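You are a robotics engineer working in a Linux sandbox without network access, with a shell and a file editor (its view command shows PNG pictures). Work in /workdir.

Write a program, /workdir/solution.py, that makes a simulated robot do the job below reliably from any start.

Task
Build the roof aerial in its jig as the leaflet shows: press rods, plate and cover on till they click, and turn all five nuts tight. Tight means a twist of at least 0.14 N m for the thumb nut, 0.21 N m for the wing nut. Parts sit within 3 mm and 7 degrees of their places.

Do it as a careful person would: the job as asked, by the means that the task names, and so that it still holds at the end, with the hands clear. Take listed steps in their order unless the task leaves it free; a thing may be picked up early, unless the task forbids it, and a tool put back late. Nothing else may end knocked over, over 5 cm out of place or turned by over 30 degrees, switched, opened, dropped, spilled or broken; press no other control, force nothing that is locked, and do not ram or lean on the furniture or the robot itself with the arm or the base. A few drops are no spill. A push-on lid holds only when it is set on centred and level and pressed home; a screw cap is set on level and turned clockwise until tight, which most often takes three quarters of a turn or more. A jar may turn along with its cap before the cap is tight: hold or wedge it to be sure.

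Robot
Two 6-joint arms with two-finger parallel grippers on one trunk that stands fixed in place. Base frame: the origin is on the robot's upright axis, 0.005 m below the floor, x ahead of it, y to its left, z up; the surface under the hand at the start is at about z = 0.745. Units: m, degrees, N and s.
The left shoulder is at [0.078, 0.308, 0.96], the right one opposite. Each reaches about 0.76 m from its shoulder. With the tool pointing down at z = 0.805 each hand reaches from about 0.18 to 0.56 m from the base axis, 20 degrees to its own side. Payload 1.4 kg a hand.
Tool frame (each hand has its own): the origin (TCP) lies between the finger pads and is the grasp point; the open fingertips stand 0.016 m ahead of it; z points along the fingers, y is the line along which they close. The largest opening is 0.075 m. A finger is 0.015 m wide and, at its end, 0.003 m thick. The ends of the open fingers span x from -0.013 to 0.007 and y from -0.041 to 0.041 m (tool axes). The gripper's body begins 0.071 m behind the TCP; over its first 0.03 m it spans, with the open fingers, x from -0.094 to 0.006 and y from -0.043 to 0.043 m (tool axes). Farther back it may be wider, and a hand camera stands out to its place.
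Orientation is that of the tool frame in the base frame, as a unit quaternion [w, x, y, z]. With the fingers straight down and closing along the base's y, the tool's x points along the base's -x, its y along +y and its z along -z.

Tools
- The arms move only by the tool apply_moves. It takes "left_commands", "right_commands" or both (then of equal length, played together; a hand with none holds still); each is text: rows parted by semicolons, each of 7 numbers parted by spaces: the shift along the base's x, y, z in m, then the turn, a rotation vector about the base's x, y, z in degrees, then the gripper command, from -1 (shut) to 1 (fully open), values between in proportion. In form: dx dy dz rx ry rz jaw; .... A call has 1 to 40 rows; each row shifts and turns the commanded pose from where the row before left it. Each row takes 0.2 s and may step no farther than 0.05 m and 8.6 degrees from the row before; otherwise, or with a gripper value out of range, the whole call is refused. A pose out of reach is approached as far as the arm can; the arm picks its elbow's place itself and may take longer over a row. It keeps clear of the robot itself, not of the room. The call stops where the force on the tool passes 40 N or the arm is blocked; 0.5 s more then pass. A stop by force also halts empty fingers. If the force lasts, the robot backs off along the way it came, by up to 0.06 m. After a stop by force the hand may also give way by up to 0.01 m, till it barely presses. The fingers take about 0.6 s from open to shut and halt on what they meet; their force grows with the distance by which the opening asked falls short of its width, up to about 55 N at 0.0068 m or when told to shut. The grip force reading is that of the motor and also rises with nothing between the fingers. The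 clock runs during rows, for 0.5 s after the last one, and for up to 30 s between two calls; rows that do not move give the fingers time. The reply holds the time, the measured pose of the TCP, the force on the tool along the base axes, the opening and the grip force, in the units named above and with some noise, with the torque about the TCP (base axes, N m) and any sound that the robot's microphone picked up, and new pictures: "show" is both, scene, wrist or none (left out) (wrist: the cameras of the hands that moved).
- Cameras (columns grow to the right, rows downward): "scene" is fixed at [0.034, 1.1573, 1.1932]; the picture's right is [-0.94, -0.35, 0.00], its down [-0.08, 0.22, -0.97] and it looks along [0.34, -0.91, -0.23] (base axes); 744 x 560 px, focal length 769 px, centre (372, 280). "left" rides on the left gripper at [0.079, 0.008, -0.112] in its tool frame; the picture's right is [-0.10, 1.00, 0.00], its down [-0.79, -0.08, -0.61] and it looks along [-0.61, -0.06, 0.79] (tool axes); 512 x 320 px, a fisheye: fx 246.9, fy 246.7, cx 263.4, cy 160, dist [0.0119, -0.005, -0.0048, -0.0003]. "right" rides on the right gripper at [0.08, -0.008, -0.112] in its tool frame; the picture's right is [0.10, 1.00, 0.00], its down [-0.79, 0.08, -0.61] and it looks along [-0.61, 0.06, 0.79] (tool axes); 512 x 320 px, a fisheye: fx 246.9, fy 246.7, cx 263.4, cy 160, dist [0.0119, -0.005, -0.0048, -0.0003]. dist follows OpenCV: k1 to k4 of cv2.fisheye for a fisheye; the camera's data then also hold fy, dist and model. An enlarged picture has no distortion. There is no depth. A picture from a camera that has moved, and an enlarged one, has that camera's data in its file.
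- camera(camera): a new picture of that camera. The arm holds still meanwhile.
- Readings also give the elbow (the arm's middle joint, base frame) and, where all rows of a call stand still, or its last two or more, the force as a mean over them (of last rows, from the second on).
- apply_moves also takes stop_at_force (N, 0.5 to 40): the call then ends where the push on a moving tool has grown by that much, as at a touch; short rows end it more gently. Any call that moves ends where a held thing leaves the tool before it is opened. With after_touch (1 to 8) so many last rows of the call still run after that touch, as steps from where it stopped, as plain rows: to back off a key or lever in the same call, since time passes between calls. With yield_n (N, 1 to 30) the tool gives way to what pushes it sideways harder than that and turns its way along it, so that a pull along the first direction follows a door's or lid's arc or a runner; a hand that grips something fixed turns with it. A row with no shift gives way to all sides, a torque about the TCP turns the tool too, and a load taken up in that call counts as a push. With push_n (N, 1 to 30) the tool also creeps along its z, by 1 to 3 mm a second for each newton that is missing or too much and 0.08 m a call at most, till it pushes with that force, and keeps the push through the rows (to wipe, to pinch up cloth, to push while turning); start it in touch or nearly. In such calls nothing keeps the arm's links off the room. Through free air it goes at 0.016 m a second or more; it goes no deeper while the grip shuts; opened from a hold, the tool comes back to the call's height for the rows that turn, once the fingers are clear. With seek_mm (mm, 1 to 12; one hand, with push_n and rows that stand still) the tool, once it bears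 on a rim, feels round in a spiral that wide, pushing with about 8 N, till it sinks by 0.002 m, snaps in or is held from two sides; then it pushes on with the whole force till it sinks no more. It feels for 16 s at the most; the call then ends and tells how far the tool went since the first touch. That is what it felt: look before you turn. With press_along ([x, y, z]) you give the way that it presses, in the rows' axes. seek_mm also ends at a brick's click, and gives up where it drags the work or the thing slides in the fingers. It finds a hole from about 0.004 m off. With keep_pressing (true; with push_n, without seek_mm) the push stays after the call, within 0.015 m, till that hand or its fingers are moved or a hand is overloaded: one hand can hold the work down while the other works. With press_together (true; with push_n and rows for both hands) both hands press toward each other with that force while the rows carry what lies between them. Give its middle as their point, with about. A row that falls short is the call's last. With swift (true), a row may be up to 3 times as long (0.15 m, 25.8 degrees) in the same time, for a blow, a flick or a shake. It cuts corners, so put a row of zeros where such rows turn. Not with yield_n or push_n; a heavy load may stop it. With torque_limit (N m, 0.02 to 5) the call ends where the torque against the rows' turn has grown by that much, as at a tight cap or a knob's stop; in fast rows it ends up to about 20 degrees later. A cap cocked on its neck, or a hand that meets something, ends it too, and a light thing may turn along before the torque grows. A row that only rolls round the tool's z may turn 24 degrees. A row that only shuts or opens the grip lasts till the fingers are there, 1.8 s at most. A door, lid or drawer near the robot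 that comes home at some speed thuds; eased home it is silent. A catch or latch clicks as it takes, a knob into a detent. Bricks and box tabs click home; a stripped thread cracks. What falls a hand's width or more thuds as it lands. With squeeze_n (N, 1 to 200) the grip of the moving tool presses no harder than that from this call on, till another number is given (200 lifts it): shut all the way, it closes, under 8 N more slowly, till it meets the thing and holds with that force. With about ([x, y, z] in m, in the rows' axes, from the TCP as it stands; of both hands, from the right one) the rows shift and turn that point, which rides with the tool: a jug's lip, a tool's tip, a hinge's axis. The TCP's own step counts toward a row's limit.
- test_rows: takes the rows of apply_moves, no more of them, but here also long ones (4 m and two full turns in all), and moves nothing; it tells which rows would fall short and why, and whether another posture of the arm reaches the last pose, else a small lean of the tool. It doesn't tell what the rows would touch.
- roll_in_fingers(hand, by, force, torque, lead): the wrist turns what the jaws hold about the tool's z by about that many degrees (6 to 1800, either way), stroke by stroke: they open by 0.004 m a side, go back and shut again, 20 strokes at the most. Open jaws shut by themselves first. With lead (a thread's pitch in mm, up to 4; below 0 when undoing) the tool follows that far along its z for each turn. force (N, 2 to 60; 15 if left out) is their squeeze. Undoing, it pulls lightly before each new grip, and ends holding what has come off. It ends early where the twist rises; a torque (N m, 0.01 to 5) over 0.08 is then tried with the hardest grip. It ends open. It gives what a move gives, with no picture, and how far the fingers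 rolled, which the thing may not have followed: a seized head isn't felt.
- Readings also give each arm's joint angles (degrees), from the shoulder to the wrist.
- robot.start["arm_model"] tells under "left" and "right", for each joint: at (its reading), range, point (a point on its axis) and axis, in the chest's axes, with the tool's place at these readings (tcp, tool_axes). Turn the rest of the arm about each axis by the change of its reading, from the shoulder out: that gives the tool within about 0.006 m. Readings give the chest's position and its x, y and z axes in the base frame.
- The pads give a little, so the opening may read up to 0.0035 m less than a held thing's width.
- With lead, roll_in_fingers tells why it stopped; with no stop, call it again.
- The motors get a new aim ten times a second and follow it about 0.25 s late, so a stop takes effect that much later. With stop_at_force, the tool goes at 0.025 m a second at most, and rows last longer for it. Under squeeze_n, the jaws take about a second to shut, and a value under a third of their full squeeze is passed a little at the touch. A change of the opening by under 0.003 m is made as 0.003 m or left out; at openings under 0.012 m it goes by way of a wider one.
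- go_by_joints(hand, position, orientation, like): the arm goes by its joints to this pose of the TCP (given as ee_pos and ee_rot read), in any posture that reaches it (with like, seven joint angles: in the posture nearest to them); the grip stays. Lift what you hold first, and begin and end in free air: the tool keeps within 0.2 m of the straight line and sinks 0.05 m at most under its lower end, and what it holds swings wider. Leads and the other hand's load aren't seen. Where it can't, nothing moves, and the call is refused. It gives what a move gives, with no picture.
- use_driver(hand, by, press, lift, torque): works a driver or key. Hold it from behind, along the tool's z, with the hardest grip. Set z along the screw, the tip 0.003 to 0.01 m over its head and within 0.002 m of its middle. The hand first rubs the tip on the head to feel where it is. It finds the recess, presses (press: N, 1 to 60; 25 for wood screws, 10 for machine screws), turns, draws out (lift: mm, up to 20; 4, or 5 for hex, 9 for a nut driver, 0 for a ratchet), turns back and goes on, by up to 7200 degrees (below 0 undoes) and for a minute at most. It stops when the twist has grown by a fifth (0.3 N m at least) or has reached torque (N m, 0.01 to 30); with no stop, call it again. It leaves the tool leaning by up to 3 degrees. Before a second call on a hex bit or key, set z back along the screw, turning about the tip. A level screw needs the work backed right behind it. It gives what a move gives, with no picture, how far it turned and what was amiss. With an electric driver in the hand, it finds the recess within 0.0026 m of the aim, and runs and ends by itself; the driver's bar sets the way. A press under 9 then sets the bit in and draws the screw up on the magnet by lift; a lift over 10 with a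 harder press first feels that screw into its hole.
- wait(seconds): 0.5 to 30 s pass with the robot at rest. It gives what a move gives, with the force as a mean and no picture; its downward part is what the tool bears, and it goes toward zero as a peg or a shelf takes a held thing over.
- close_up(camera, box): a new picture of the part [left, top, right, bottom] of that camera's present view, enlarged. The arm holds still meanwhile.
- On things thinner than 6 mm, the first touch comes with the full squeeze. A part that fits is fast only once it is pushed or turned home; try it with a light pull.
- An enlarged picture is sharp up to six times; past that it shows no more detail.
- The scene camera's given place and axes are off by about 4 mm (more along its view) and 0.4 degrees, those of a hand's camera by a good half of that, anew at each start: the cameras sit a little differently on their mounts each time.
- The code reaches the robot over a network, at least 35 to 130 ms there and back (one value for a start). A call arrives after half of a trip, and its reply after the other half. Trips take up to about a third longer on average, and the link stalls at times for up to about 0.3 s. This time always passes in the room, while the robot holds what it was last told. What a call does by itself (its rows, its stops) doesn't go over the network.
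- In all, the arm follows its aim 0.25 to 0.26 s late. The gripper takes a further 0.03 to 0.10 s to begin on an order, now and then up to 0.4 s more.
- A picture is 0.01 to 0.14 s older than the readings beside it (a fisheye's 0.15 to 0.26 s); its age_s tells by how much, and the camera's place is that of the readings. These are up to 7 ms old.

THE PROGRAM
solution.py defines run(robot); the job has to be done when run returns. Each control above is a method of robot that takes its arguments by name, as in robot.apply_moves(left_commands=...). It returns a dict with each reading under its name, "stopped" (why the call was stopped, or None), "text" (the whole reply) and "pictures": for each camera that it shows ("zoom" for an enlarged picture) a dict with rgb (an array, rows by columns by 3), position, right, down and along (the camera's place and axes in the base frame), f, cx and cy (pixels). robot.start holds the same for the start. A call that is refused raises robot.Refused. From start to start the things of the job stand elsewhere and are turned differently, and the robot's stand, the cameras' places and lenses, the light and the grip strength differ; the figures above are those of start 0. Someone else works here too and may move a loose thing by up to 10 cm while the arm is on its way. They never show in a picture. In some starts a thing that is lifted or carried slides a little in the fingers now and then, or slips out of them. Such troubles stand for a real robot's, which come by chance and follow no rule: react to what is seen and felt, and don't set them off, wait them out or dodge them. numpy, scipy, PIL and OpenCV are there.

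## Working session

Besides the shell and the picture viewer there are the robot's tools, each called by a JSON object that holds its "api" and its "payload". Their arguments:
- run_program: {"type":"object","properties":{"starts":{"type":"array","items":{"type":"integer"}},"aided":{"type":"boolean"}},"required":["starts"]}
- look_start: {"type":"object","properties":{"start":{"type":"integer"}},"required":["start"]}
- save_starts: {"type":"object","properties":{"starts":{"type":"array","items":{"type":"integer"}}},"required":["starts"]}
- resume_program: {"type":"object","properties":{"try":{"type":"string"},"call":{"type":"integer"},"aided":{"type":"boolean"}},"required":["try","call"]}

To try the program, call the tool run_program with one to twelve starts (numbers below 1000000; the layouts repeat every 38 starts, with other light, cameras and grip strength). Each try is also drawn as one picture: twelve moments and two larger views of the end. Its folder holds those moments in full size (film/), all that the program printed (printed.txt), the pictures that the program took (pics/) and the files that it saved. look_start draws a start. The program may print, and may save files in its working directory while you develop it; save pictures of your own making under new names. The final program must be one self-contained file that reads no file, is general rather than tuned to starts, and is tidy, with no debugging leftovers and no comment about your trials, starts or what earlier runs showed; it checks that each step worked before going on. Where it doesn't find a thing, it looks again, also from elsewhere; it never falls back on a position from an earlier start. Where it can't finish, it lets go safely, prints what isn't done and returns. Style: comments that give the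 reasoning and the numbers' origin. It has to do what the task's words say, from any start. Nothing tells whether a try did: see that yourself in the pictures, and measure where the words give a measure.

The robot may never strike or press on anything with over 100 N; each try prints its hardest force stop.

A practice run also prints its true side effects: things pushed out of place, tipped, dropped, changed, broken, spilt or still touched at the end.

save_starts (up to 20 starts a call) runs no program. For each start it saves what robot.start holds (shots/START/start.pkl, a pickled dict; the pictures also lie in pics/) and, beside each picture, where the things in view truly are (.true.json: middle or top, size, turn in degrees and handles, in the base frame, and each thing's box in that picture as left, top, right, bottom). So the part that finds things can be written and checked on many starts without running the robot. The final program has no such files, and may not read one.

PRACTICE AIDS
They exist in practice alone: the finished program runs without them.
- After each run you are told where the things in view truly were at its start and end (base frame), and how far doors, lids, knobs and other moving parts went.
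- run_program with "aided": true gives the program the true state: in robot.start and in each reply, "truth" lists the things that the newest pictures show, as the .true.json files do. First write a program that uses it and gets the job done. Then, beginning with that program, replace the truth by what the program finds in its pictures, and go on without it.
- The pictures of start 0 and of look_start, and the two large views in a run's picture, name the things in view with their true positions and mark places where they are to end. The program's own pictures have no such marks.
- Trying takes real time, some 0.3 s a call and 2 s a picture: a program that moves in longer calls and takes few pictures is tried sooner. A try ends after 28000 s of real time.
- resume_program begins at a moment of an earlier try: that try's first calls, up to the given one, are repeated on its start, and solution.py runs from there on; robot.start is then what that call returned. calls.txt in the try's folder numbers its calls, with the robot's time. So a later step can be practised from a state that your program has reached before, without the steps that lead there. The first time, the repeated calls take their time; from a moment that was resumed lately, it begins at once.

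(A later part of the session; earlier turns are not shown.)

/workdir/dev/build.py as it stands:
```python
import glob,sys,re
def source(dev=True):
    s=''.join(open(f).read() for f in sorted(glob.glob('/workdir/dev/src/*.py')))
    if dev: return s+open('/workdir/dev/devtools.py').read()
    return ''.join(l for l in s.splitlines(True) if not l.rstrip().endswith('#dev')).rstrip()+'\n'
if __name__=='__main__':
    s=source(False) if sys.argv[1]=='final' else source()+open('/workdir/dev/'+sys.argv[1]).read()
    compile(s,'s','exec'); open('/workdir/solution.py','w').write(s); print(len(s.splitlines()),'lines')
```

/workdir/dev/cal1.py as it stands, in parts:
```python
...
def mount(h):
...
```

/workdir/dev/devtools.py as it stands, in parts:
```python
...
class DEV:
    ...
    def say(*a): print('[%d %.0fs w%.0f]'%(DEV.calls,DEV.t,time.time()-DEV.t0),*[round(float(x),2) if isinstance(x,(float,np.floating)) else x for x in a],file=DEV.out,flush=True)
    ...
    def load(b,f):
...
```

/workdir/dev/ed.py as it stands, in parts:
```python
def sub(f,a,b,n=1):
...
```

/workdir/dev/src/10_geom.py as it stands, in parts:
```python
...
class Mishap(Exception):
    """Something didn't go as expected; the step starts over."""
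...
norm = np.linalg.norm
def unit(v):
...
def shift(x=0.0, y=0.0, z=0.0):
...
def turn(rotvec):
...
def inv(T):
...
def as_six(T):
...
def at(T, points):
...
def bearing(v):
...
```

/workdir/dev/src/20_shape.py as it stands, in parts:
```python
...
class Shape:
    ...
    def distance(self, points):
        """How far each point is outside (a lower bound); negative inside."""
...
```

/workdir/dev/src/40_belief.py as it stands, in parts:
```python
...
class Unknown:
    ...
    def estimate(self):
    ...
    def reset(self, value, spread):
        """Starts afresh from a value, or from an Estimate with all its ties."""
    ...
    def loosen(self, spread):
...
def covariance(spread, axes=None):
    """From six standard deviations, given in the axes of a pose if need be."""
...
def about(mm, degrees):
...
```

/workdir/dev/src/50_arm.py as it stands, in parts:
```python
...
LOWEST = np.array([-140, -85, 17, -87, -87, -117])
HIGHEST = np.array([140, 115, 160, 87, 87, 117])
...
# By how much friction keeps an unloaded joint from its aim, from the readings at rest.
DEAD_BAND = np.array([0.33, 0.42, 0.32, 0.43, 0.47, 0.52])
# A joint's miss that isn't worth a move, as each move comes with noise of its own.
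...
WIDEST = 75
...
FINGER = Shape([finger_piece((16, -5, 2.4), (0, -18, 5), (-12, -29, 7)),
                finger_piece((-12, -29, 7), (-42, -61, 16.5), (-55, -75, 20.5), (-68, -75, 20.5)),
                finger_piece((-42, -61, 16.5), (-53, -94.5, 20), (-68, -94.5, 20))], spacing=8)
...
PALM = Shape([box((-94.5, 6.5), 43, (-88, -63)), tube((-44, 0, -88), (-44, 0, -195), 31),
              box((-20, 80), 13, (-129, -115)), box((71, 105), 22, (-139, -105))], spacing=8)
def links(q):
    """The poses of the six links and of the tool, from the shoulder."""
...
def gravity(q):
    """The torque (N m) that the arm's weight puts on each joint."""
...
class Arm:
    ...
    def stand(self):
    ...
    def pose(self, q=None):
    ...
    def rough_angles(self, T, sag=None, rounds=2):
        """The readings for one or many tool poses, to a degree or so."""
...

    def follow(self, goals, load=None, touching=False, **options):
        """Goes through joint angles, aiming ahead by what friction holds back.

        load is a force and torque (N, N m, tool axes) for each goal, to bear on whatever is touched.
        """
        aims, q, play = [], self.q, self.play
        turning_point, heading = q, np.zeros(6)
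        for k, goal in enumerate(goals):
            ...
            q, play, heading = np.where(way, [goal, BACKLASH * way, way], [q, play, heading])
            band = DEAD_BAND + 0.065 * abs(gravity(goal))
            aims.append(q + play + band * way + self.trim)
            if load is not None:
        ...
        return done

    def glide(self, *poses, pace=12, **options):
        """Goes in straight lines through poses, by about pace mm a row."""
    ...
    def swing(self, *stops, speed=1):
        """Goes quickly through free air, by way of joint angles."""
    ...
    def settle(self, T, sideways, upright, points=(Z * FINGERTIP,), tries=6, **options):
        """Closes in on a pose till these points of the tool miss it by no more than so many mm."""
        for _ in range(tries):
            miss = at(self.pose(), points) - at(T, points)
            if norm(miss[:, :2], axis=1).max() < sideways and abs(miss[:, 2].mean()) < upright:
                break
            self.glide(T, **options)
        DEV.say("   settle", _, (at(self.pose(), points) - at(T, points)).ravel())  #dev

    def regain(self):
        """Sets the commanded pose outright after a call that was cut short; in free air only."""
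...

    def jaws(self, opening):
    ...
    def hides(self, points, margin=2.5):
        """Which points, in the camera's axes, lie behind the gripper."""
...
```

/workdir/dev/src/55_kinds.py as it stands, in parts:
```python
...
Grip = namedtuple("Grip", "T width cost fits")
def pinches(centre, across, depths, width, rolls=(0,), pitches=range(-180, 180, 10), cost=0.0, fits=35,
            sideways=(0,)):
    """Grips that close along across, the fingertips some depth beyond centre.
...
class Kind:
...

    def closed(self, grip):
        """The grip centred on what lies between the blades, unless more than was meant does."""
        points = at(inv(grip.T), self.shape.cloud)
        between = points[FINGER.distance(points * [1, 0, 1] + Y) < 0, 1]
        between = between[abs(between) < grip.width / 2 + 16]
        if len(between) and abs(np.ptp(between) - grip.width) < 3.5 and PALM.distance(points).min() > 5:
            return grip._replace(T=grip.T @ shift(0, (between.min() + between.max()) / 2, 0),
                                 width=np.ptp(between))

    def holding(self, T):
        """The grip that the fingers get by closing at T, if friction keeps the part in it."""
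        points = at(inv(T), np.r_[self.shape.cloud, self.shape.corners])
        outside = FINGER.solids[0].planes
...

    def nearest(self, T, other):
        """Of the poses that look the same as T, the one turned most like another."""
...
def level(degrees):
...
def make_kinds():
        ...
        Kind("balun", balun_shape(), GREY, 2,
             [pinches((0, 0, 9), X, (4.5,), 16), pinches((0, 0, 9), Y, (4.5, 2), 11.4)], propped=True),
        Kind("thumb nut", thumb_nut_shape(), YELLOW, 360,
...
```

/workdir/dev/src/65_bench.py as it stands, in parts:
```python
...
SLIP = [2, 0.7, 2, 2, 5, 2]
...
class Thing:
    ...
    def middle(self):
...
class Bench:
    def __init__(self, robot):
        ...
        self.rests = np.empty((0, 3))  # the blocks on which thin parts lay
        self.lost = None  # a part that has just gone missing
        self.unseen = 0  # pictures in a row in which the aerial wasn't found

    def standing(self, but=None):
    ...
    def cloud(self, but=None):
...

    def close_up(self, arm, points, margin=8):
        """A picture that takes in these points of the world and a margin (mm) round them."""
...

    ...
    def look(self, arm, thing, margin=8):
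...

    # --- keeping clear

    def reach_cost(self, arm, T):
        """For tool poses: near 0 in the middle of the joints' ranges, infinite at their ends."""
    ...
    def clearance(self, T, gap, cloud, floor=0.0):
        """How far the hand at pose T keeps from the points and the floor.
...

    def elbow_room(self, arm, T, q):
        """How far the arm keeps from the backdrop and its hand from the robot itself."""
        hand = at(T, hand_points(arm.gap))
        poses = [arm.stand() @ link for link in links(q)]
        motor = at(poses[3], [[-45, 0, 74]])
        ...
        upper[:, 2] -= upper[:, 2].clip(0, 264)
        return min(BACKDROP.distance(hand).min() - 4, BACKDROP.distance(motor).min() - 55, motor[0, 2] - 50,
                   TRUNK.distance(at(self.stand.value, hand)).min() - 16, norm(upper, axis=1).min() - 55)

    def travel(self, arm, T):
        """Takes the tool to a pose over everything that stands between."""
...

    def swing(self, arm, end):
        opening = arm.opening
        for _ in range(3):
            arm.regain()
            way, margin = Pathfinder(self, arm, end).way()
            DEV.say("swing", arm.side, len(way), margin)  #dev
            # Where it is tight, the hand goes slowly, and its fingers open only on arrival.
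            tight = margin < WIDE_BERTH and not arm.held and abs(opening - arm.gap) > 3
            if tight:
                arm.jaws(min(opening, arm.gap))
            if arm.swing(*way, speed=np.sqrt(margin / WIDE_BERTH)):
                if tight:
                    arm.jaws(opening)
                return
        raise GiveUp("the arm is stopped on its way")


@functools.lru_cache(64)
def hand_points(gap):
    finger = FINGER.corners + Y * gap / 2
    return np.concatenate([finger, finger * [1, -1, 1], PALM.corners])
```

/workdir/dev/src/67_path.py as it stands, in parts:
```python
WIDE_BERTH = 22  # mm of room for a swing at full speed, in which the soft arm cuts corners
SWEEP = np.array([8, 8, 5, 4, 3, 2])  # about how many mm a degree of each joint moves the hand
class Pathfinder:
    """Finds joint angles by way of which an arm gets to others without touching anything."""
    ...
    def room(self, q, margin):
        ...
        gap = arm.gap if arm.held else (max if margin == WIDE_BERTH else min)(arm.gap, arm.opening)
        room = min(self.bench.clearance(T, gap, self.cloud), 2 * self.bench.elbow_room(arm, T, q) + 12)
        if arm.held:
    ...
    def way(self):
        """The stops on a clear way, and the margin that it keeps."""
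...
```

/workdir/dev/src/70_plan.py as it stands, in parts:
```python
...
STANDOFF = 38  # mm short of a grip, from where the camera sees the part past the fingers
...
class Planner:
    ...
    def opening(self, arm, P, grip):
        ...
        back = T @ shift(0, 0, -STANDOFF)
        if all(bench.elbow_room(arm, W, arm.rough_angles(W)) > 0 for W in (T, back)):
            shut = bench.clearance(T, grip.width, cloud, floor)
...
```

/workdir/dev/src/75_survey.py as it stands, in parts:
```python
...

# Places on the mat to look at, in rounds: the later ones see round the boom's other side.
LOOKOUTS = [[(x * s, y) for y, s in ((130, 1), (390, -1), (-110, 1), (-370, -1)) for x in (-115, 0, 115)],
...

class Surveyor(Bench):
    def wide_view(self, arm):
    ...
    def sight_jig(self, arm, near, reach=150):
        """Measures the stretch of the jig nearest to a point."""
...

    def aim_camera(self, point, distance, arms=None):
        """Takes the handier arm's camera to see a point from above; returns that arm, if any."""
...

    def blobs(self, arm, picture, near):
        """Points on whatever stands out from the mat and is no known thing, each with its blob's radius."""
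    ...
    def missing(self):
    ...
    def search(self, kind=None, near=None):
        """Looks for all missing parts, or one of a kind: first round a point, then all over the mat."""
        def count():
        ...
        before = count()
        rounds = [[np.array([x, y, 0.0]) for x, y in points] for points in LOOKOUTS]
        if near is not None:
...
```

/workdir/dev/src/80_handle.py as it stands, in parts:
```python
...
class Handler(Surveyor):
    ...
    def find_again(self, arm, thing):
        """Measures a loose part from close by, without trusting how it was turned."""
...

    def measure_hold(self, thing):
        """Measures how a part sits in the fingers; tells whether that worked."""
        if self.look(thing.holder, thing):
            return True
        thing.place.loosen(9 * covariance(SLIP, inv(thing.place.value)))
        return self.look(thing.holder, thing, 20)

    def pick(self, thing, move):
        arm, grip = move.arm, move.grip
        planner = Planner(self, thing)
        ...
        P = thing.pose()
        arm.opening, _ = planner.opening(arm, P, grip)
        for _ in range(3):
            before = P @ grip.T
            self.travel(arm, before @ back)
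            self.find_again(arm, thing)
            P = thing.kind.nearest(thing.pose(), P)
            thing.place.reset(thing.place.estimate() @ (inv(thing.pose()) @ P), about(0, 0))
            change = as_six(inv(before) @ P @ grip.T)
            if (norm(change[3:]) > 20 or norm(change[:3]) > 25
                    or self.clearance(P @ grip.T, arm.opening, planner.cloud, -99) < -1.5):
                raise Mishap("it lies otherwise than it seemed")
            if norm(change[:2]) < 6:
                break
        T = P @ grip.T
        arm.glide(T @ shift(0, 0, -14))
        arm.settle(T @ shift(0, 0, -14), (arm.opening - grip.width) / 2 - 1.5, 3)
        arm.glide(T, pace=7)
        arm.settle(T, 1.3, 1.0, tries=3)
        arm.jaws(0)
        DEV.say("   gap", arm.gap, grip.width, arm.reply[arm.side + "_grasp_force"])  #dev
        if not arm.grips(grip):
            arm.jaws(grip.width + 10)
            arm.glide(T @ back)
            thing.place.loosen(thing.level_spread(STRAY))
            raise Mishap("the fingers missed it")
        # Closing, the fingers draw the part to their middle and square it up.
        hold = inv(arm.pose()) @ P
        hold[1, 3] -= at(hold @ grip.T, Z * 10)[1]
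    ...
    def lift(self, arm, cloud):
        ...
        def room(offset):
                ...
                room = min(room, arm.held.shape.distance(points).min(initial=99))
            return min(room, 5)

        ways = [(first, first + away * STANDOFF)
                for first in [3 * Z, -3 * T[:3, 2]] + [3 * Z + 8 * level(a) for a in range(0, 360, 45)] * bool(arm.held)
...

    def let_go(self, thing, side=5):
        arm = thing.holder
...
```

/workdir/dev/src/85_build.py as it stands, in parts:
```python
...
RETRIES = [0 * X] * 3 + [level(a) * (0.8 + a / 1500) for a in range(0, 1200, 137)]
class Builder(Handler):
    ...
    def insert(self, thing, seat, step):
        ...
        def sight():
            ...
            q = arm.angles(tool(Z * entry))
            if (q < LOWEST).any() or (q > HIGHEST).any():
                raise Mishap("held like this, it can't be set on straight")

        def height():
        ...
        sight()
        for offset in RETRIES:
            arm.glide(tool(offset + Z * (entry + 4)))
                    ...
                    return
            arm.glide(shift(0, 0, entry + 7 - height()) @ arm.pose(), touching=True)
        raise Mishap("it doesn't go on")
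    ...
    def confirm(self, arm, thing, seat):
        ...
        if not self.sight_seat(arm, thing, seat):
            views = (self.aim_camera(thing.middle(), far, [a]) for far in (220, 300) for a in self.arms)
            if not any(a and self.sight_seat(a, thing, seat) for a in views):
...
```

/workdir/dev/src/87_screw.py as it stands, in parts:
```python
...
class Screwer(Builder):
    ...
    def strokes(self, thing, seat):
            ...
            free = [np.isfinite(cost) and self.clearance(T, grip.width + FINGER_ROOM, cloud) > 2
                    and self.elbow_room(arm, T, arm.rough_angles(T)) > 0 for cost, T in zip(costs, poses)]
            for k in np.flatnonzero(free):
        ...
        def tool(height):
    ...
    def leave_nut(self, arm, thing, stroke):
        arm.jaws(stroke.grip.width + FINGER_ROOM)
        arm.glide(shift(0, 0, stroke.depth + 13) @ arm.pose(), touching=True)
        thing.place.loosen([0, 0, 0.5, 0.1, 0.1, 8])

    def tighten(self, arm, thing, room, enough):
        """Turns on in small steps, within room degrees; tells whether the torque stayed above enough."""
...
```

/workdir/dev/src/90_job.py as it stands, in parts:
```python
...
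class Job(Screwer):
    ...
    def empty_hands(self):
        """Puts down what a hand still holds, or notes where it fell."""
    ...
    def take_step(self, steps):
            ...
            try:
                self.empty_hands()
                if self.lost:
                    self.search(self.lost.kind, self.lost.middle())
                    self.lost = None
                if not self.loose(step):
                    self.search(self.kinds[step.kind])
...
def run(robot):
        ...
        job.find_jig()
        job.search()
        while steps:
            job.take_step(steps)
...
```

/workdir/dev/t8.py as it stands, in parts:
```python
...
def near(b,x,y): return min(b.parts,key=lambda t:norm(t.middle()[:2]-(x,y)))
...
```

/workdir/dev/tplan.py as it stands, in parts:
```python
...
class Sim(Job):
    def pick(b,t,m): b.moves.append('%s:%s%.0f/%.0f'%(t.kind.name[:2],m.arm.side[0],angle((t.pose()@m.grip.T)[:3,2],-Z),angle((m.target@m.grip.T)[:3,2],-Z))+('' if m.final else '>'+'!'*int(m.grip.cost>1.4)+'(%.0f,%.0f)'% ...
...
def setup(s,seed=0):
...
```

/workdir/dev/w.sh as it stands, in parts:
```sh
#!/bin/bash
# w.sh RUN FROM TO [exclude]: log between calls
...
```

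```bash
cd /workdir/dev; cat > t44.py <<'E'
from off import *
np.set_printoptions(suppress=True,linewidth=200,precision=1)
A={True:[],False:[]}
for f in sorted(sum([glob.glob('/workdir/runs/%s*/log.pkl'%r) for r in sys.argv[1:]],[])):
    L,_=pickle.load(open(f,'rb'))
    for l in L:
        if l['touch']: continue
        m=abs(l['q']-l['goal']); d=norm((links(l['q'])[-1]-links(l['goal'])[-1])[:3,3])
        A[bool(l['swift'])].append((m.max(),d))
        if (m.max()>2 or d>10) and not ('041_start7' in f and l['call']>636) and not ('041_start0' in f and 542<l['call']<550): print(f[14:25],l['call'],l['swift'],l['n'],l['goal'],l['q']-l['goal'],round(d))
for k,v in A.items(): print(k,len(v),np.percentile(v,[50,90,99],axis=0).T)
E
python t44.py 039 041 2>/dev/null; sed -n '/^class Shape/,$p' src/20_shape.py
```

```text
039_start1/ 775 True 16 [-21.6  58.4  58.5  32.1 -17.7 -27.6] [ 0.5  1.2 -2.9  1.8 -0.7 -1.1] 7
039_start1/ 777 None 4 [-22.2  65.   50.   33.4 -17.8 -27.2] [ 0.4  0.7 -2.8  1.8 -0.7 -1.4] 8
039_start1/ 780 None 2 [-22.7  68.5  45.9  33.8 -17.6 -26.8] [ 0.5  0.9 -2.7  1.4 -0.8 -1.2] 7
041_start0/ 542 True 18 [-21.9  60.4  84.3  76.4  61.   45.2] [-0.1 -2.4 -0.4  2.8 -0.5 -0.2] 19
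041_start13 412 None 4 [   8.8   47.1   92.8   48.9  -38.7 -102.4] [ 1.3 -0.8 -1.   2.4  0.3 -0. ] 14
041_start13 413 None 3 [   8.8   47.1   92.8   48.9  -38.7 -102.4] [ 1.3 -1.  -0.6  2.1  0.3 -0.1] 13
041_start13 414 None 3 [   8.8   47.1   92.8   48.9  -38.7 -102.4] [ 1.2 -1.1 -0.5  1.8  0.3  0.1] 13
041_start13 415 None 3 [   8.8   47.1   92.8   48.9  -38.7 -102.4] [ 1.1 -1.2 -0.5  1.7  0.3  0.2] 13
041_start7/ 350 None 7 [ 34.5   5.1 135.1  37.3   0.4 -28.7] [ 0.1  0.6  1.2 -2.1  0.  -0.2] 7
041_start7/ 632 None 7 [13.6 34.2 94.9 48.2  0.5 -6. ] [-0.4  1.4  1.3 -2.6 -0.   0.3] 15
041_start7/ 634 True 19 [-35.   32.9  86.5  57.8  -0.6  40.9] [ 2.1 -0.2 -0.8  1.2  6.  -2.1] 33
041_start7/ 636 None 6 [-33.1  42.5  77.7  64.9  -7.8  37.8] [ 1.8 -2.6 -1.6  2.2  9.  -2.2] 43
True 837 [[0.4 0.8 1.4]
 [2.1 4.  6.5]]
False 2172 [[ 0.3  0.7  8.9]
 [ 1.6  3.6 43.7]]
class Shape:
    """Solids and holes, with points sampled along their edges.

    A sample's row: point, tangent, the two faces' normals, the point from which
    the line of sight is tested, bevel, weight (mm of trusted edge), kind.
    """

    def __init__(self, solids, holes=(), spacing=1.5):
        self.solids = solids
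        faces = max(len(s.planes) for s in solids)
        self.planes = np.array([np.resize(s.planes, (faces, 4)) for s in solids])
        self.boxes = np.array([[s.points.min(0), s.points.max(0)] for s in solids])
        self.corners = np.concatenate([s.points for s in solids])
        self.middle = (self.corners.min(0) + self.corners.max(0)) / 2
        self.radius = norm(self.corners - self.middle, axis=1).max()
        rows = []
        for solid in solids:
            for a, b, n0, n1 in solid.edges():
                length = norm(b - a)
                count = max(1, round(length / spacing / max(1, length / 30) ** 0.4))
                for t in (np.arange(count) + 0.5) / count:
                    p = a + (b - a) * t
                    rows.append([*p, *(b - a) / length, *n0, *n1, *p, solid.bevel,
                                 solid.weight * min(length / count, spacing * 1.5),
                                 ROUND if n0 @ n1 > 0.9 else CREASE])
        rows = np.array(rows)
        self.cloud = thinned(np.concatenate([rows[:, :3], *(s.surface(spacing) for s in solids)]), 2 * spacing)
        # Where two solids meet flush there is no edge to be seen.
        p, n0, n1 = rows[:, :3], rows[:, 6:9], rows[:, 9:12]
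        covered = (self.distance(p + 0.2 * (n0 - n1)) < 0) | (self.distance(p - 0.2 * (n0 - n1)) < 0)
        rows = rows[(~covered | (rows[:, 17] == ROUND)) & (rows[:, 16] > 0)]
        self.samples = np.vstack([rows, *holes])

    def distance(self, points):
        """How far each point is outside (a lower bound); negative inside."""
        heights = self.planes[:, :, :3] @ points.T + self.planes[:, :, 3:]
        return heights.max(1).min(0)

    def hides(self, points, eye, margin=-0.1, count=None):
        """Which points' lines of sight pass through the (first count) solids, grown by margin."""
        sight = eye - points + 1e-9
        hidden = np.zeros(len(points), bool)
        for planes, (low, high) in zip(self.planes[:count], self.boxes):
            a, b = (low - margin - points) / sight, (high + margin - points) / sight
            near = np.minimum(a, b).max(1).clip(0) < np.maximum(a, b).min(1).clip(None, 1)
            near = np.flatnonzero(near & ~hidden)
            if len(near):
                rate = sight[near] @ planes[:, :3].T + 1e-12
                t = (margin - planes[:, 3] - points[near] @ planes[:, :3].T) / rate
                hidden[near] = (np.where(rate < 0, t, 0).max(1).clip(0)
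                                < np.where(rate > 0, t, 1).min(1).clip(None, 1))
        return hidden

    def outline(self, eye):
        """The edge samples seen from eye: points, tangents and weights."""
        s = self.samples
        sight = unit(eye - s[:, :3])
        f0, f1 = (sight * s[:, 6:9]).sum(1), (sight * s[:, 9:12]).sum(1)
        rim = (f0 > 0) != (f1 > 0)
        keep = np.flatnonzero(rim | (f0 > 0) & (s[:, 17] != ROUND))
        keep = keep[~self.hides(s[keep, 12:15], eye)]
        s, sight, rim = s[keep], sight[keep], rim[keep]
        # A rounded edge shows inside the sharp corner: where the line of sight
        # grazes it on the rim, and along its middle elsewhere.
        both = s[:, 6:9] + s[:, 9:12]
        across = unit(np.cross(s[:, 3:6], sight))
        across *= np.sign((across * both).sum(1, keepdims=True))
        inward = both / (1 + (s[:, 6:9] * s[:, 9:12]).sum(1, keepdims=True))
        points = s[:, :3] + s[:, 15:16] * (np.where(rim[:, None], across, unit(both)) - inward)
        return points, s[:, 3:6], s[:, 16] * np.where(rim | (s[:, 17] == HOLE), 1, 0.6)
```

```bash
cd /workdir/dev; ./w.sh 041_start13 403 421; ./w.sh 041_start7 343 352; python mont.py 3 0.8 ../runs/041_start13/f041[01]_* ../runs/041_start13/f041[789]_*
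```

```text
[405] settle 1 [-0.8 -0. 1.5]
[405] down [-0.8 -0. 1.5 -0.1 0.1 0. ] F [-0.2, 0.4, 0.3] gap 26.7
[408] fit 178 l long rod sc 0.77 len 324 d [-1.2 0.6 0.1] [ 0. -0. 0.2] sur 0.47
[408] plan long rod 5.07 left via [ 43.9 359.5 8. ] -> [ 45. 362. 1.7] up 90 12 w 27.6 tip [-1.1 -0. 5. ] lean 40 38
[408] swing left 2 22
[410] fit 179 l long rod sc 0.75 len 289 d [-0.2 0.2 -0.9] [-0.1 -0.1 -0.4] sur 2.01
[411] settle 0 [-1.7 2.2 -0.6]
[415] settle 2 [-0.4 8.8 9.2]
[416] gap 26.4 27.6 52.0
[416] lift (array([0., 0., 3.]), array([ 0., 0., 41.])) -0.57
[418] fit 180 l long rod held sc 0.76 len 220 d [ 0.1 -4. 0.5] [-0.3 -0.2 1.1] sur 3.67
[418] swing left 2 22
[420] fit 181 l long rod held sc 0.74 len 218 d [-0. -0.2 -0.8] [-1.8 0.1 -0. ] sur 1.59
[343] fit 148 l jig sc 0.8 len 85 d [-1.1 -0.4 -0. ] [-0. 0. 0.] sur 2.0
[343] fit 149 l medium rod sc 0.8 len 274 d [-0.1 -0. 0.2] [0.1 0. 0. ] sur 0.42
[343] fit 150 l medium rod sc 0.79 len 274 d [ 0.2 -0.1 -0.8] [-0.1 0.1 -0.1] sur 0.43
[343] end [ -0.5 -0.1 1.3 -0.2 -0.3 -180. ]
[343] DONE medium rod [0.5 1.3 0.2]
[343] STEP 5 long rod
[343] plan long rod 1.28 left final [-84.4 378.3 -0. ] -> [ 0. 89.6 36. ] up 1 0 w 16.0 tip [-0. 0. 14.5] lean 1 0
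[343] plan long rod 4.76 left via [222.7 334.8 8. ] -> [ -5. 442. 1.7] up 90 12 w 27.6 tip [-1.1 -0. 5. ] lean 40 38
[343] swing left 2 22
[345] fit 151 l long rod sc 0.63 len 258 d [ 0.2 0.4 -0.2] [ 0.2 -0.3 -0.2] sur 1.22
[346] settle 0 [-0.5 -0.7 0.3]
[348] settle 1 [ 0.4 -0.3 0.3]
[349] gap 15.0 16.0 55.0
[349] lift (array([0., 0., 3.]), array([ 0., 0., 41.])) -0.57
[351] fit 152 l long rod held sc 0.52 len 190 d [ 2.2 0.2 -1.2] [ 0. -8.8 0.9] sur 4.32
[351] swing left 3 22
```

View /workdir/dev/m.png

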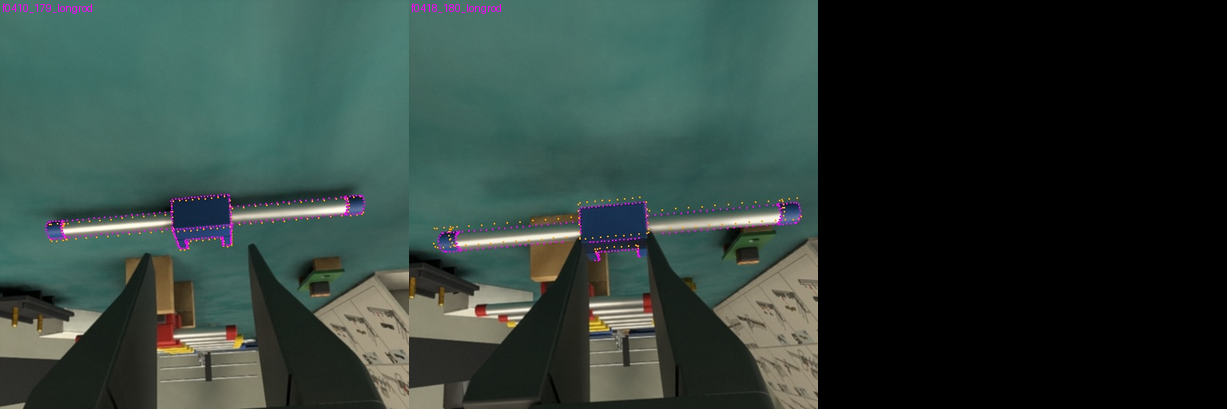

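```bash
cd /workdir/dev; cat ed.py; grep -n "elbow_room" src/*.py | cut -c1-170; cat > e1.py <<'E'
from ed import *
# settle learns how much more a joint needs
sub('50','DEAD_BAND = np.array([0.33, 0.42, 0.32, 0.43, 0.47, 0.52])','DEAD_BAND = np.array([0.39, 0.42, 0.35, 0.5, 0.58, 0.6])')
sub('50','def follow(self, goals, load=None, touching=False, **options):','def follow(self, goals, load=None, touching=False, urge=0, **options):')
sub('50','''to bear on whatever is touched.
''','''to bear on whatever is touched.
        urge is how much farther still to aim each joint that goes that way.
''')
sub('50','band = DEAD_BAND + 0.065 * abs(gravity(goal))','band = DEAD_BAND + 0.065 * abs(gravity(goal)) + (urge * way).clip(0)')
sub('50','''        for _ in range(tries):
            miss = at(self.pose(), points)''','''        urge = 0
        for _ in range(tries):
            miss = at(self.pose(), points)''')
sub('50','''            self.glide(T, **options)
''','''            # A joint that friction has stopped short wouldn't stir for the same aim again.
            short = (self.goal - self.q).clip(-0.35, 0.35)
            urge = urge * (urge * short > 0) + 0.6 * short
            self.glide(T, urge=urge, **options)
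''')
sub('50','''    def regain(self):''','''    def is_caught(self):
        """Whether the tool is twice as far from its goal as it ever stays in free air."""
        return norm((self.pose() - self.pose(self.goal))[:3, 3]) > 14

    def regain(self):''')
# balun
sub('55','[pinches((0, 0, 9), X, (4.5,), 16), pinches((0, 0, 9), Y, (4.5, 2), 11.4)]','[pinches((0, 0, 9), X, (3.2,), 16), pinches((0, 0, 9), Y, (3.2, 2), 11.4)]')
between('55','    def closed(self, grip):','    def holding(self, T):','''    def closed(self, grip):
        """The grip centred on what lies between the blades, unless more than was meant does."""
        points = at(inv(grip.T), self.shape.cloud)
        outside = np.where(abs(points[:, 1]) < grip.width / 2 + 16, FINGER.distance(points * [1, 0, 1] + Y), np.inf)
        between = points[outside < 0, 1]
        if len(between) and abs(np.ptp(between) - grip.width) < 3.5 and PALM.distance(points).min() > 5:
            # On their way in, the blades may land on what stands out right beside them.
            grazing = np.ptp(points[outside < 2.2, 1]) > np.ptp(between) + 4
            return Grip(grip.T @ shift(0, (between.min() + between.max()) / 2, 0), np.ptp(between),
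                        grip.cost + grazing, grip.fits)

''')
# wrist motor
sub('65','''    def elbow_room(self, arm, T, q):
        """How far the arm keeps from the backdrop and its hand from the robot itself."""
''','''    def elbow_room(self, arm, T, cloud, q=None):
        """How far the wrist keeps from everything, and the hand from the backdrop and the robot itself."""
''')
sub('65','for link in links(q)]','for link in links(arm.rough_angles(T) if q is None else q)]')
sub('65','''motor[0, 2] - 50,
''','''motor[0, 2] - 50,
                   norm(cloud[cloud[:, 2] > motor[0, 2] - 70] - motor, axis=1).min(initial=999) - 50,
''')
sub('67','self.bench.elbow_room(arm, T, q)','self.bench.elbow_room(arm, T, self.cloud, q)')
sub('70','bench.elbow_room(arm, W, arm.rough_angles(W))','bench.elbow_room(arm, W, self.cloud)')
sub('75','self.elbow_room(arm, T, arm.rough_angles(T))','self.elbow_room(arm, T, cloud)')
sub('85','self.elbow_room(arm, T, arm.rough_angles(T))','self.elbow_room(arm, T, cloud)')
sub('87','self.elbow_room(arm, T, arm.rough_angles(T))','self.elbow_room(arm, T, cloud)')
E
python e1.py; sed -n 1,200p src/60_sight.py | grep -n "share\|def " 
```

```text
def sub(f,a,b,n=1):
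    import glob
    f=(glob.glob('/workdir/dev/src/'+f+'*') or ['/workdir/dev/'+f])[0]
    s=open(f).read(); assert s.count(a)==n,(f,a,s.count(a)); open(f,'w').write(s.replace(a,b))
def between(f,a,b,new):
    import glob
    f=(glob.glob('/workdir/dev/src/'+f+'*') or ['/workdir/dev/'+f])[0]
    s=open(f).read(); assert s.count(a)==1,(f,a,s.count(a)); i=s.index(a); j=s.index(b,i+1) if b else len(s); open(f,'w').write(s[:i]+new+s[j:])
src/65_bench.py:158:    def elbow_room(self, arm, T, q):
src/67_path.py:17:        room = min(self.bench.clearance(T, gap, self.cloud), 2 * self.bench.elbow_room(arm, T, q) + 12)
src/70_plan.py:26:        if all(bench.elbow_room(arm, W, arm.rough_angles(W)) > 0 for W in (T, back)):
src/75_survey.py:104:            if (np.isfinite(cost) and self.elbow_room(arm, T, arm.rough_angles(T)) > 15
src/85_build.py:103:            if np.isfinite(cost) and min(self.clearance(T, 0, cloud), self.elbow_room(arm, T, arm.rough_angles(T))) > 3:
src/87_screw.py:29:                    and self.elbow_room(arm, T, arm.rough_angles(T)) > 0 for cost, T in zip(costs, poses)]
9:    axes) nothing hides. score is the share of the visible edges that were found.
12:    def __init__(self, picture, shape, T, spread, in_sight):
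18:    def edges(self, border=3, rough=False):
23:        self.length, self.share = weights[keep].sum(), weights[keep].sum() / weights.sum()
26:    def strain(self):
30:    def shifted(self, count=1, rough=False):
56:    def refine(self):
84:    def best(self):
101:    def reading(self):
```

```bash
cd /workdir/dev; cat r7.py; cat > e2.py <<'E'
from ed import *
between('65','    def swing(self, arm, end):','@functools','''    def swing(self, arm, end):
        opening = arm.opening
        for _ in range(3):
            arm.regain()
            start = arm.goal
            way, margin = Pathfinder(self, arm, end).way()
            DEV.say("swing", arm.side, len(way), margin)  #dev
            # Where it is tight, the hand goes slowly, and its fingers open only on arrival.
            tight = margin < WIDE_BERTH and not arm.held and abs(opening - arm.gap) > 3
            if tight:
                arm.jaws(min(opening, arm.gap))
            if arm.swing(*way, speed=np.sqrt(margin / WIDE_BERTH)) and not arm.is_caught():
                if arm.opening != opening:
                    arm.jaws(opening)
                return
            # Something is in the way, perhaps because the load has shifted in the fingers.
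            DEV.say("  !! caught", arm.q - arm.goal)  #dev
            back = [start, *way][-2] - arm.q
            arm.swing(arm.q + back * min(1, 40 / (abs(back) @ SWEEP)), speed=0.3)
            if arm.held:
                self.measure_hold(arm.held)
        raise Mishap("the arm is stopped on its way")


''')
between('80','    def measure_hold(self, thing):','    def pick(self','')
sub('65','''    # --- keeping clear
''','''    def measure_hold(self, thing):
        """Measures how a part sits in the fingers; tells whether that worked."""
        if self.look(thing.holder, thing):
            return True
        thing.place.loosen(9 * covariance(SLIP, inv(thing.place.value)))
        return self.look(thing.holder, thing, 20)

    # --- keeping clear
''')
sub('65','''    def close_up(self, arm, points, margin=8):''','''    def screened(self, arm, T, point, but=None):
        """The share of a nut's breadth round a point that other things hide, with the tool at T."""
        points = np.array([at(T, arm.mount.value[:3, 3])] + [point + 13 * level(a) for a in range(0, 360, 30)])
        others = [(t.shape, at(inv(t.pose()), points)) for t in self.standing(but)]
        return np.any([shape.hides(ring, eye) for shape, (eye, *ring) in others], 0).mean()

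    def close_up(self, arm, points, margin=8):'''.replace("[shape.hides(ring, eye) for shape, (eye, *ring) in others]","[shape.hides(p[1:], p[0]) for shape, p in others]"))
between('75','    def aim_camera(','    def blobs(','''    def aim_camera(self, point, distance, arms=None, but=None):
        """Takes the handier arm's camera to where it has a point in sight; returns that arm, if any."""
        options = []
        for arm in arms or self.arms:
            ahead = bearing(point - arm.stand()[:3, 3])
            for yaw, lean, side in itertools.product((0, ahead / 2, ahead, -50, 50, -90, 90), range(-10, 41, 5), (0, -15, 15)):
                # The middle of what the fingers leave in view lies 17 degrees off the tool's axis.
                T = (shift(*point) @ turn(Z * yaw) @ turn(X * side) @ turn(Y * (180 - lean))
                     @ shift(*-arm.given_mount[:3, 3] - at(turn(Y * -17), Z * distance)))
                cost = self.reach_cost(arm, T) + (abs(lean + 5) + abs(side) + abs(yaw) / 3) / 100
                options.append((cost - 0.3 * (point[1] * arm.sign > 0), arm, T))
        cloud, least, best = self.cloud(), np.inf, None
        for cost, arm, T in sorted(options, key=lambda option: option[0]):
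            if cost < least:
                cost += 5 * self.screened(arm, T, point, but)
            if cost < least and self.elbow_room(arm, T, cloud) > 15 and self.clearance(T, WIDEST, cloud) > 25:
                least, best, pose = cost, arm, T
        if best:
            DEV.say("aim", best.side, point, least, best.rough_angles(pose), self.screened(best, pose, point, but))  #dev
            best.opening = WIDEST
            self.travel(best, pose)
        return best

''')
between('75','# Places on the mat to look at','class Surveyor','''# Places to look at, in two rounds: all over the mat, as high as the aerial,
# and down into the strip that the boom hides from the robot.
STRIP = [(22, y, 8) for y in (-40, 60, -170, 190)]
LOOKOUTS = [[(x * s - 15, y, 62) for y, s in ((130, 1), (390, -1), (-110, 1), (-370, -1)) for x in (-115, 0, 115)] + STRIP,
            [(x, y, 62) for y in (450, 260, 60, -60, -240, -420) for x in (-165, -65, 35, 155)] + STRIP]


''')
between('75','        rounds = [[np.array([x, y, 0.0])','                if arm:','''        rounds = [np.array(points, float) for points in LOOKOUTS]
        if near is not None:
            rounds = [[np.r_[near[:2], 8]]] * 2 + [sorted(points, key=lambda p: norm(p - near)) for points in rounds]
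        for k, points in enumerate(rounds):
            for point in points:
                arm = self.missing() and count() == before and self.aim_camera(point, 220 if k % 2 else 260)
''')
sub('85','self.aim_camera(thing.middle(), far, [a])','self.aim_camera(thing.middle(), far, [a], thing)')
between('80','        arm.opening, _ = planner.opening(arm, P, grip)','        arm.glide(T @ shift(0, 0, -14))','''        opening, _ = planner.opening(arm, P, grip)
        # If the aerial hides the part from over the grip, it is measured against the jig from elsewhere.
        hidden = (self.screened(arm, P @ grip.T @ back, thing.middle(), thing) > 0.3 and thing.kind.is_round
                  and self.aim_camera(thing.middle(), 210, [arm], thing))
        for _ in range(3):
            before = P @ grip.T
            if hidden:
                self.sight_jig(arm, thing.middle(), 80)
            else:
                arm.opening = opening
                self.travel(arm, before @ back)
            self.find_again(arm, thing)
            P = thing.kind.nearest(thing.pose(), P)
            thing.place.reset(thing.place.estimate() @ (inv(thing.pose()) @ P), about(0, 0))
            change = as_six(inv(before) @ P @ grip.T)
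            if (norm(change[3:]) > 20 or norm(change[:3]) > 25
                    or self.clearance(P @ grip.T, opening, planner.cloud, -99) < -1.5):
                raise Mishap("it lies otherwise than it seemed")
            if hidden or norm(change[:2]) < 6:
                break
        if hidden:
            arm.opening = opening
            self.travel(arm, P @ grip.T @ back)
            self.sight_jig(arm, thing.middle(), 80)
            P = thing.pose()
        T = P @ grip.T
''')
between('80','        ways = [(first, first + away * STANDOFF)','    def let_go(','''        sidesteps = [3 * Z + far * level(a) for far in (8, 18) for a in range(0, 360, 45) if arm.held]
        best = -np.inf
        for first, away in itertools.product([3 * Z, -3 * T[:3, 2]] + sidesteps, (Z, unit(Z - T[:3, 2]), -T[:3, 2])):
            path = [first / 2] + [first + away * far for far in np.linspace(0, STANDOFF, 7)]
            merit = -sum(np.exp(-room(offset) / 3) for offset in path)
            if merit > best + 0.2:
                best, way = merit, [shift(*offset) @ T for offset in (first, path[-1])]
            if best > -0.9:
                break
        DEV.say("   lift", [(W - T)[:3, 3] for W in way], best)  #dev
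        if norm(way[0] - T) > 4:
            # In one go, the soft arm would cut the corner.
            arm.glide(way.pop(0))
        arm.glide(*way)

''')
sub('80','return min(room, 5)','return min(room, 9)')
sub('85','''            if (q < LOWEST).any() or (q > HIGHEST).any():
''','''            if (q < LOWEST).any() or (q > HIGHEST).any() or self.clearance(tool(Z * (lowest + 2)), arm.gap, self.cloud()) < 0:
''')
sub('85','shift(0, 0, entry + 7 - height())','shift(0, 0, max(entry + 7 - height(), 7))')
sub('90','''                self.empty_hands()
                if self.lost:''','''                self.empty_hands()
                if not self.surveyed:
                    self.search()
                    self.surveyed = True
                if self.lost:''')
sub('90','''        job.search()
''','')
sub('65','''        self.lost = None  #''','''        self.surveyed = False
        self.lost = None  #''')
E
python e2.py; cat tplan.py
```

```text
def run(robot):
    DEV.out=open('out.txt','w')
    import traceback,glob
    b=Job(Spy(robot))
    C=eval(open('/workdir/dev/conf').read())
    DEV.fast=C.get('fast',False)
    try:
        if robot.start['time_s']>1:
            DEV.load(b,glob.glob('/workdir/runs/'+C['state'])[0])
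            for a in b.arms: a.read(robot.start)
        else:
            b.find_jig(); b.search(); DEV.check(b); DEV.save(b,'s')
        for k in range(sum(t.fitted for t in b.parts),C.get('last',20)):
            DEV.say('STEP',k,STEPS[k].kind); DEV.limit=time.time()+C.get('limit',1500)
            b.take_step(STEPS[k:])
            DEV.save(b,'k%d'%k)
        b.leave()
        DEV.say('FINISHED')
    except Exception: DEV.say(traceback.format_exc()); DEV.save(b,'x')
from off import *
class Sim(Job):
    def pick(b,t,m): b.moves.append('%s:%s%.0f/%.0f'%(t.kind.name[:2],m.arm.side[0],angle((t.pose()@m.grip.T)[:3,2],-Z),angle((m.target@m.grip.T)[:3,2],-Z))+('' if m.final else '>'+'!'*int(m.grip.cost>1.4)+'(%.0f,%.0f)'%tuple(m.target[:2,3]))); b.rests=np.r_[b.rests,at(t.pose(),t.shape.cloud[::5])] if t.kind.propped else b.rests
    def set_down(b,t,R):
        tilt=angle(R[:3,2],Z); t.place.value=t.kind.grounded(turn_about(R[:3,3],unit(np.cross(R[:3,2],Z))*tilt)@R) if tilt<38 else R
def setup(s,seed=0):
    b=offline(s,Sim); b.moves=[]; rng=np.random.default_rng(s+1000*seed)
    try:
        o=offline(s+38 if s<38 else s-38)
        for u in o.parts:
            if u.known and all(norm(u.middle()-t.middle())>8 for t in b.parts if t.known):
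                t=next(t for t in b.parts if t.kind is u.kind and not t.known); t.known=True; t.place.value=u.place.value
    except StopIteration: pass
    for t in b.parts:
        while not t.known:
            n=t.kind.name
            P=shift(rng.uniform(-165,140),rng.uniform(-135,-35) if n=='wing nut' else rng.uniform(-10,100),0)@turn(Z*rng.uniform(0,360))@t.kind.postures[rng.integers(1,3) if n=='wing nut' else 0][0]
            if KDTree(b.cloud()[:,:2]).query(at(P,t.shape.cloud)[:,:2])[0].min()>2: t.known=True; t.place.value=P
    return b
def simulate(s,seed=0):
    b=setup(s,seed); t0=time.time(); bad=[]
    for i,st in enumerate(STEPS):
        n=len(b.moves); b.make_room(STEPS[i:]); b.moves[n:]=[m+'@%d'%i for m in b.moves[n:]]
        try: t,_=b.fetch(st)
        except (GiveUp,Mishap) as e: t=b.loose(st)[0]; bad.append((i,t.kind.name,t.middle().round(),str(e)[:7]))
        t.place.value=st.seat; t.fitted=True
    print('START',s,b.stand.value[:2,3].round(),'%.0fs'%(time.time()-t0),'moves',len(b.moves)-1,'BAD' if bad else '',bad); print('    ',' '.join(m for m in b.moves if '>' in m or m=='||' or max(map(int,m[4:].split('/')))>35),flush=True)
if __name__=='__main__':
    DEV.out=open('/tmp/plan_%s.txt'%sys.argv[1],'w')
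    for s in map(int,sys.argv[1:]): simulate(s)
```

```bash
cd /workdir/dev; cat > e3.py <<'E'
from ed import *
sub('85',''' or self.clearance(tool(Z * (lowest + 2)), arm.gap, self.cloud()) < 0:
''',''':
''')
sub('85','for offset in RETRIES:','for attempt, offset in enumerate(RETRIES):')
sub('85','''@ arm.pose(), touching=True)
        raise Mishap("it doesn't go on")''','''@ arm.pose(), touching=True)
            if attempt > 1 and self.clearance(tool(Z * (lowest + 3)), arm.gap, self.cloud()) < 0:
                raise Mishap("held like this, the fingers are in its way")
        raise Mishap("it doesn't go on")''')
sub('r7.py','b.search(); ','b.search(); b.surveyed=True; ')
E
python e3.py; cat > t45.py <<'E'
from tplan import *
for s in (0,18,4):
    b=setup(s); b.travel=lambda a,T:None
    for p in LOOKOUTS[0]:
        t=time.time(); b.aim_camera(np.array(p,float),260)
    print(time.time()-t)
E
python t45.py | cut -c8-120 | sed 's/  */ /g'; (python tplan.py 0 8 50 13 &  python tplan.py 4 7 14 18; wait)
```

```text
4] aim left [-130. 130. 62.] -0.06 [-48.1 27.5 75.5 66.1 10.4 43.5] 0.0
4] aim left [-15. 130. 62.] 0.04 [-42.5 36.6 64.4 59.1 15.4 36.2] 0.0
4] aim left [100. 130. 62.] 0.17 [-39.5 41.3 65.8 38.7 22.1 29. ] 0.0
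4] aim left [100. 390. 62.] 0.05 [-6.9 30.8 76.7 42.5 1.7 2.9] 0.0
4] aim left [-15. 390. 62.] -0.08 [-7.2 26. 78.1 61. 0.9 3.5] 0.0
4] aim left [-130. 390. 62.] -0.15 [-7.9 14.8 92.6 67.6 0.4 4.3] 0.0
4] aim right [-130. -110. 62.] -0.17 [ 11.5 15.9 92.2 71.9 -0. -15.1] 0.0
4] aim right [ -15. -110. 62.] -0.1 [ 9.2 26.8 76.5 66.9 -2.2 -12.6] 0.0
4] aim right [ 100. -110. 62.] 0.01 [ 8.2 31.1 74.1 50.3 -4.9 -10.7] 0.0
4] aim right [ 100. -370. 62.] 0.04 [-25.2 37.6 63.6 55.3 9. 19.8] 0.0
4] aim right [ -15. -370. 62.] -0.07 [-28.5 25.8 78.6 61.9 6.3 24.1] 0.0
4] aim right [-130. -370. 62.] -0.15 [-32.7 15.9 91.5 68.2 2.4 29.1] 0.0
5] aim right [ 22. -40. 8.] 1.82 [ 3.2 42. 68.2 68.7 9.9 -96.9] 0.33
5] aim left [22. 60. 8.] 0.59 [-25.7 52.7 55.8 54. -36.6 -62.1] 0.0
5] aim right [ 22. -170. 8.] 0.09 [ 8.8 40. 69.8 71.3 -4.9 77.6] 0.0
6] aim right [ 22. 190. 8.] 0.76 [23.9 45.8 69.1 44. 34.8 55.8] 0.0
31809234619
6] aim left [-130. 130. 62.] -0.13 [-23.6 25.9 78.8 70.6 1.7 19.8] 0.0
6] aim left [-15. 130. 62.] -0.04 [-22. 29.6 75.3 56. 6.1 17.2] 0.0
6] aim left [100. 130. 62.] 0.1 [-20.5 35. 74.5 36.6 9.5 13.8] 0.0
6] aim left [100. 390. 62.] 0.1 [ 12.1 34.5 75.3 36.2 -9. -13.1] 0.0
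6] aim left [-15. 390. 62.] -0.04 [ 13.6 29. 76.2 55.7 -5.8 -16.3] 0.0
6] aim left [-130. 390. 62.] -0.13 [ 15.1 25.3 79.6 70.3 -1.6 -18.8] 0.0
6] aim right [-130. -110. 62.] -0.11 [ 34.9 23.4 82.7 66. -6.2 -38.2] 0.0
6] aim right [ -15. -110. 62.] -0.03 [ 29.8 33. 70.3 59.8 -10.9 -31.9] 0.0
7] aim right [ 100. -110. 62.] 0.11 [ 27.1 37.6 70.4 41. -17.1 -26.1] 0.0
7] aim right [ 100. -370. 62.] 0.01 [-6.1 34.7 69.8 50.5 1. 2.1] 0.0
7] aim right [ -15. -370. 62.] -0.1 [-6.3 30.2 72.9 67. 0.4 2.5] 0.0
7] aim right [-130. -370. 62.] -0.17 [-6.7 18.7 89.9 71.4 0. 2.9] 0.0
7] aim right [ 22. -40. 8.] 0.44 [16.6 47.7 63.5 55.1 32.5 65.6] 0.0
7] aim left [22. 60. 8.] 0.73 [ -8.1 55.3 51.7 69.4 -39.9 -84.4] 0.0
8] aim right [ 22. -170. 8.] 0.32 [ 5.3 49.6 56.2 72.6 9.9 -99.2] 0.0
8] aim left [ 22. 190. 8.] 2.24 [-22.4 36.2 80.4 50.7 9.5 -71.8] 0.42
17748260498
8] aim left [-130. 130. 62.] -0.17 [-51. 21.3 87.2 71.6 0. 47.1] 0.0
8] aim left [-15. 130. 62.] -0.09 [-44.7 29.4 74.7 68.3 6.5 40.4] 0.0
8] aim left [100. 130. 62.] 0.01 [-41.7 32.4 73.6 53.7 15. 35.1] 0.0
8] aim left [100. 390. 62.] -0.1 [-5.1 32.5 70.1 67.5 0.2 1.2] 0.0
9] aim left [-15. 390. 62.] -0.17 [-5.3 20.8 87.8 71.4 0. 1.4] 0.0
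9] aim left [-130. 390. 62.] -0.22 [ -5.7 3.1 110.6 71.2 -0.2 1.8] 0.0
9] aim right [-130. -110. 62.] -0.22 [ 20.6 -1.2 115.3 70.4 2.1 -24.4] 0.0
9] aim right [ -15. -110. 62.] -0.19 [ 14.4 15.2 95.6 69.2 -0. -18.3] 0.0
9] aim right [ 100. -110. 62.] -0.12 [ 11.6 25.7 80.7 64. -2.7 -15.2] 0.0
9] aim right [ 100. -370. 62.] -0.11 [-25.7 29.4 75.1 66.2 3.7 21.5] 0.0
9] aim right [ -15. -370. 62.] -0.18 [-29.4 19.1 90.5 70.4 0. 25.5] 0.0
9] aim right [-130. -370. 62.] -0.23 [-37.2 3.6 110.4 70.2 -2.7 33.2] 0.0
10] aim right [ 22. -40. 8.] 1.7 [34.4 29.2 89.7 64.2 -3.9 51.6] 0.33
10] aim left [22. 60. 8.] 0.22 [-44.8 40.9 68.9 60.2 -11.3 -48.1] 0.0
10] aim right [ 22. -170. 8.] 0.02 [ 16.1 15.5 109.1 57.1 -4.7 69.9] 0.0
10] aim left [ 22. 190. 8.] 0.09 [-42.5 41.6 69.3 72.2 3.9 -51.3] 0.0
66104888916
START 4 [ 364. -112.] 37s moves 28  []
     pl:r19/19>!(125,-18)@0 th:r0/0>(75,-128)@3 th:r0/0>(-135,162)@5 wi:l12/12>(75,343)@6 lo:l10/68>(125,332) wi:r18/12>(105,-297)@7 wi:r18/45>(135,-138)@7 wi:r28/35>(-135,162) wi:l28/35>(-135,122)
START 0 [ 486. -135.] 58s moves 32  []
     ba:l42/42>!(-135,82)@0 sh:l35/35>!(-112,-87) sh:r10/68>(-115,442) th:r0/0>(-95,-98)@2 me:l10/68>(-115,432) th:r10/10>!(-85,-258)@5 co:r0/0>(-125,-198)@5 wi:r20/20>(-130,190)@6 wi:r10/10>(-137,147)@6 wi:r28/2>(-140,-270)@7 wi:l28/35>(-145,22) wi:l28/35>(-145,22) wi:r28/35>(-145,-398)
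START 7 [359.  68.] 40s moves 29  []
     pl:l10/10>!(135,132)@0 co:l8/8>(115,322)@2 th:l0/0>(45,392)@3 me:l10/68>(105,392) me:l20/58>(25,432) wi:r18/45>(65,-408)@5 wi:l28/2>(123,417)@6 lo:l20/58>(-5,422) wi:r18/35>(-135,-148)@7 wi:l28/35>(75,-168)
START 8 [ 521. -102.] 36s moves 23 BAD [(19, 'wing nut', array([ 81., -42.,   6.]), 'no grip')]
     ba:l47/47>!(-145,-168)@0 co:r20/20>(-135,112)@2 th:l40/40>(-115,32)@4 wi:r38/25>(-105,-258)@7 wi:r28/25>(-95,-208)@7
START 14 [378.  81.] 45s moves 30  []
     sh:l20/58>(65,322) co:l0/0>(-25,432)@3 th:l0/0>(-135,-108)@4 wi:l28/2>(70,344)@6 lo:l15/50>(-45,-98) wi:r28/2>(65,-297)@7 re:r0/0>(35,-427) wi:l28/25>(-65,-228) wi:r18/45>(75,-268) wi:r30/10>(75,-259) wi:r28/35>(75,-268)
START 50 [433.  84.] 40s moves 30  []
     pl:l0/0>(-135,-108)@0 sh:l10/10>(-88,93) sh:r20/58>(-55,32) th:l0/0>(-85,432)@4 wi:l20/20>(75,431)@6 wi:r30/10>(-130,-210)@6 lo:l20/58>(-65,2) wi:r2/32>(-150,-280)@7 wi:r28/35>(-65,-408) wi:r28/35>(-85,-248) wi:l18/45>(-85,-248)
START 18 [521.  14.] 59s moves 31  []
     ba:l26/26>!(-135,192)@0 th:l23/23>!(-135,-108)@2 th:l30/30>!(-135,352)@3 lo:l0/50>(-126,-242) lo:r10/68>(-105,-58) wi:r10/10>(-90,-266)@6 wi:r36/31>!(-115,-199)@6 lo:l45/45>(-98,-59) lo:l10/68>(-55,382) wi:r12/47>!(-65,-408)@7 wi:r28/35>(-65,-408) wi:r18/45>(-65,-408)
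START 13 [406. -83.] 62s moves 32  []
     sh:l21/48>(45,442) th:r0/0>(-145,42)@3 co:r0/0>(65,-248)@4 me:l10/68>(85,392) wi:r30/10>(-85,-249)@5 wi:r28/2>(-134,112)@5 lo:l30/30>(-12,393) lo:l10/68>(45,392) wi:l30/10>(45,353)@7 wi:r28/35>(65,-268) wi:l28/35>(-135,42) wi:l2/2>(-25,363) wi:l28/35>(-135,52)
```

```bash
cd /workdir/dev; python build.py r7.py; cat conf
```

```text
2581 lines
dict(limit=900,fast=True)
```

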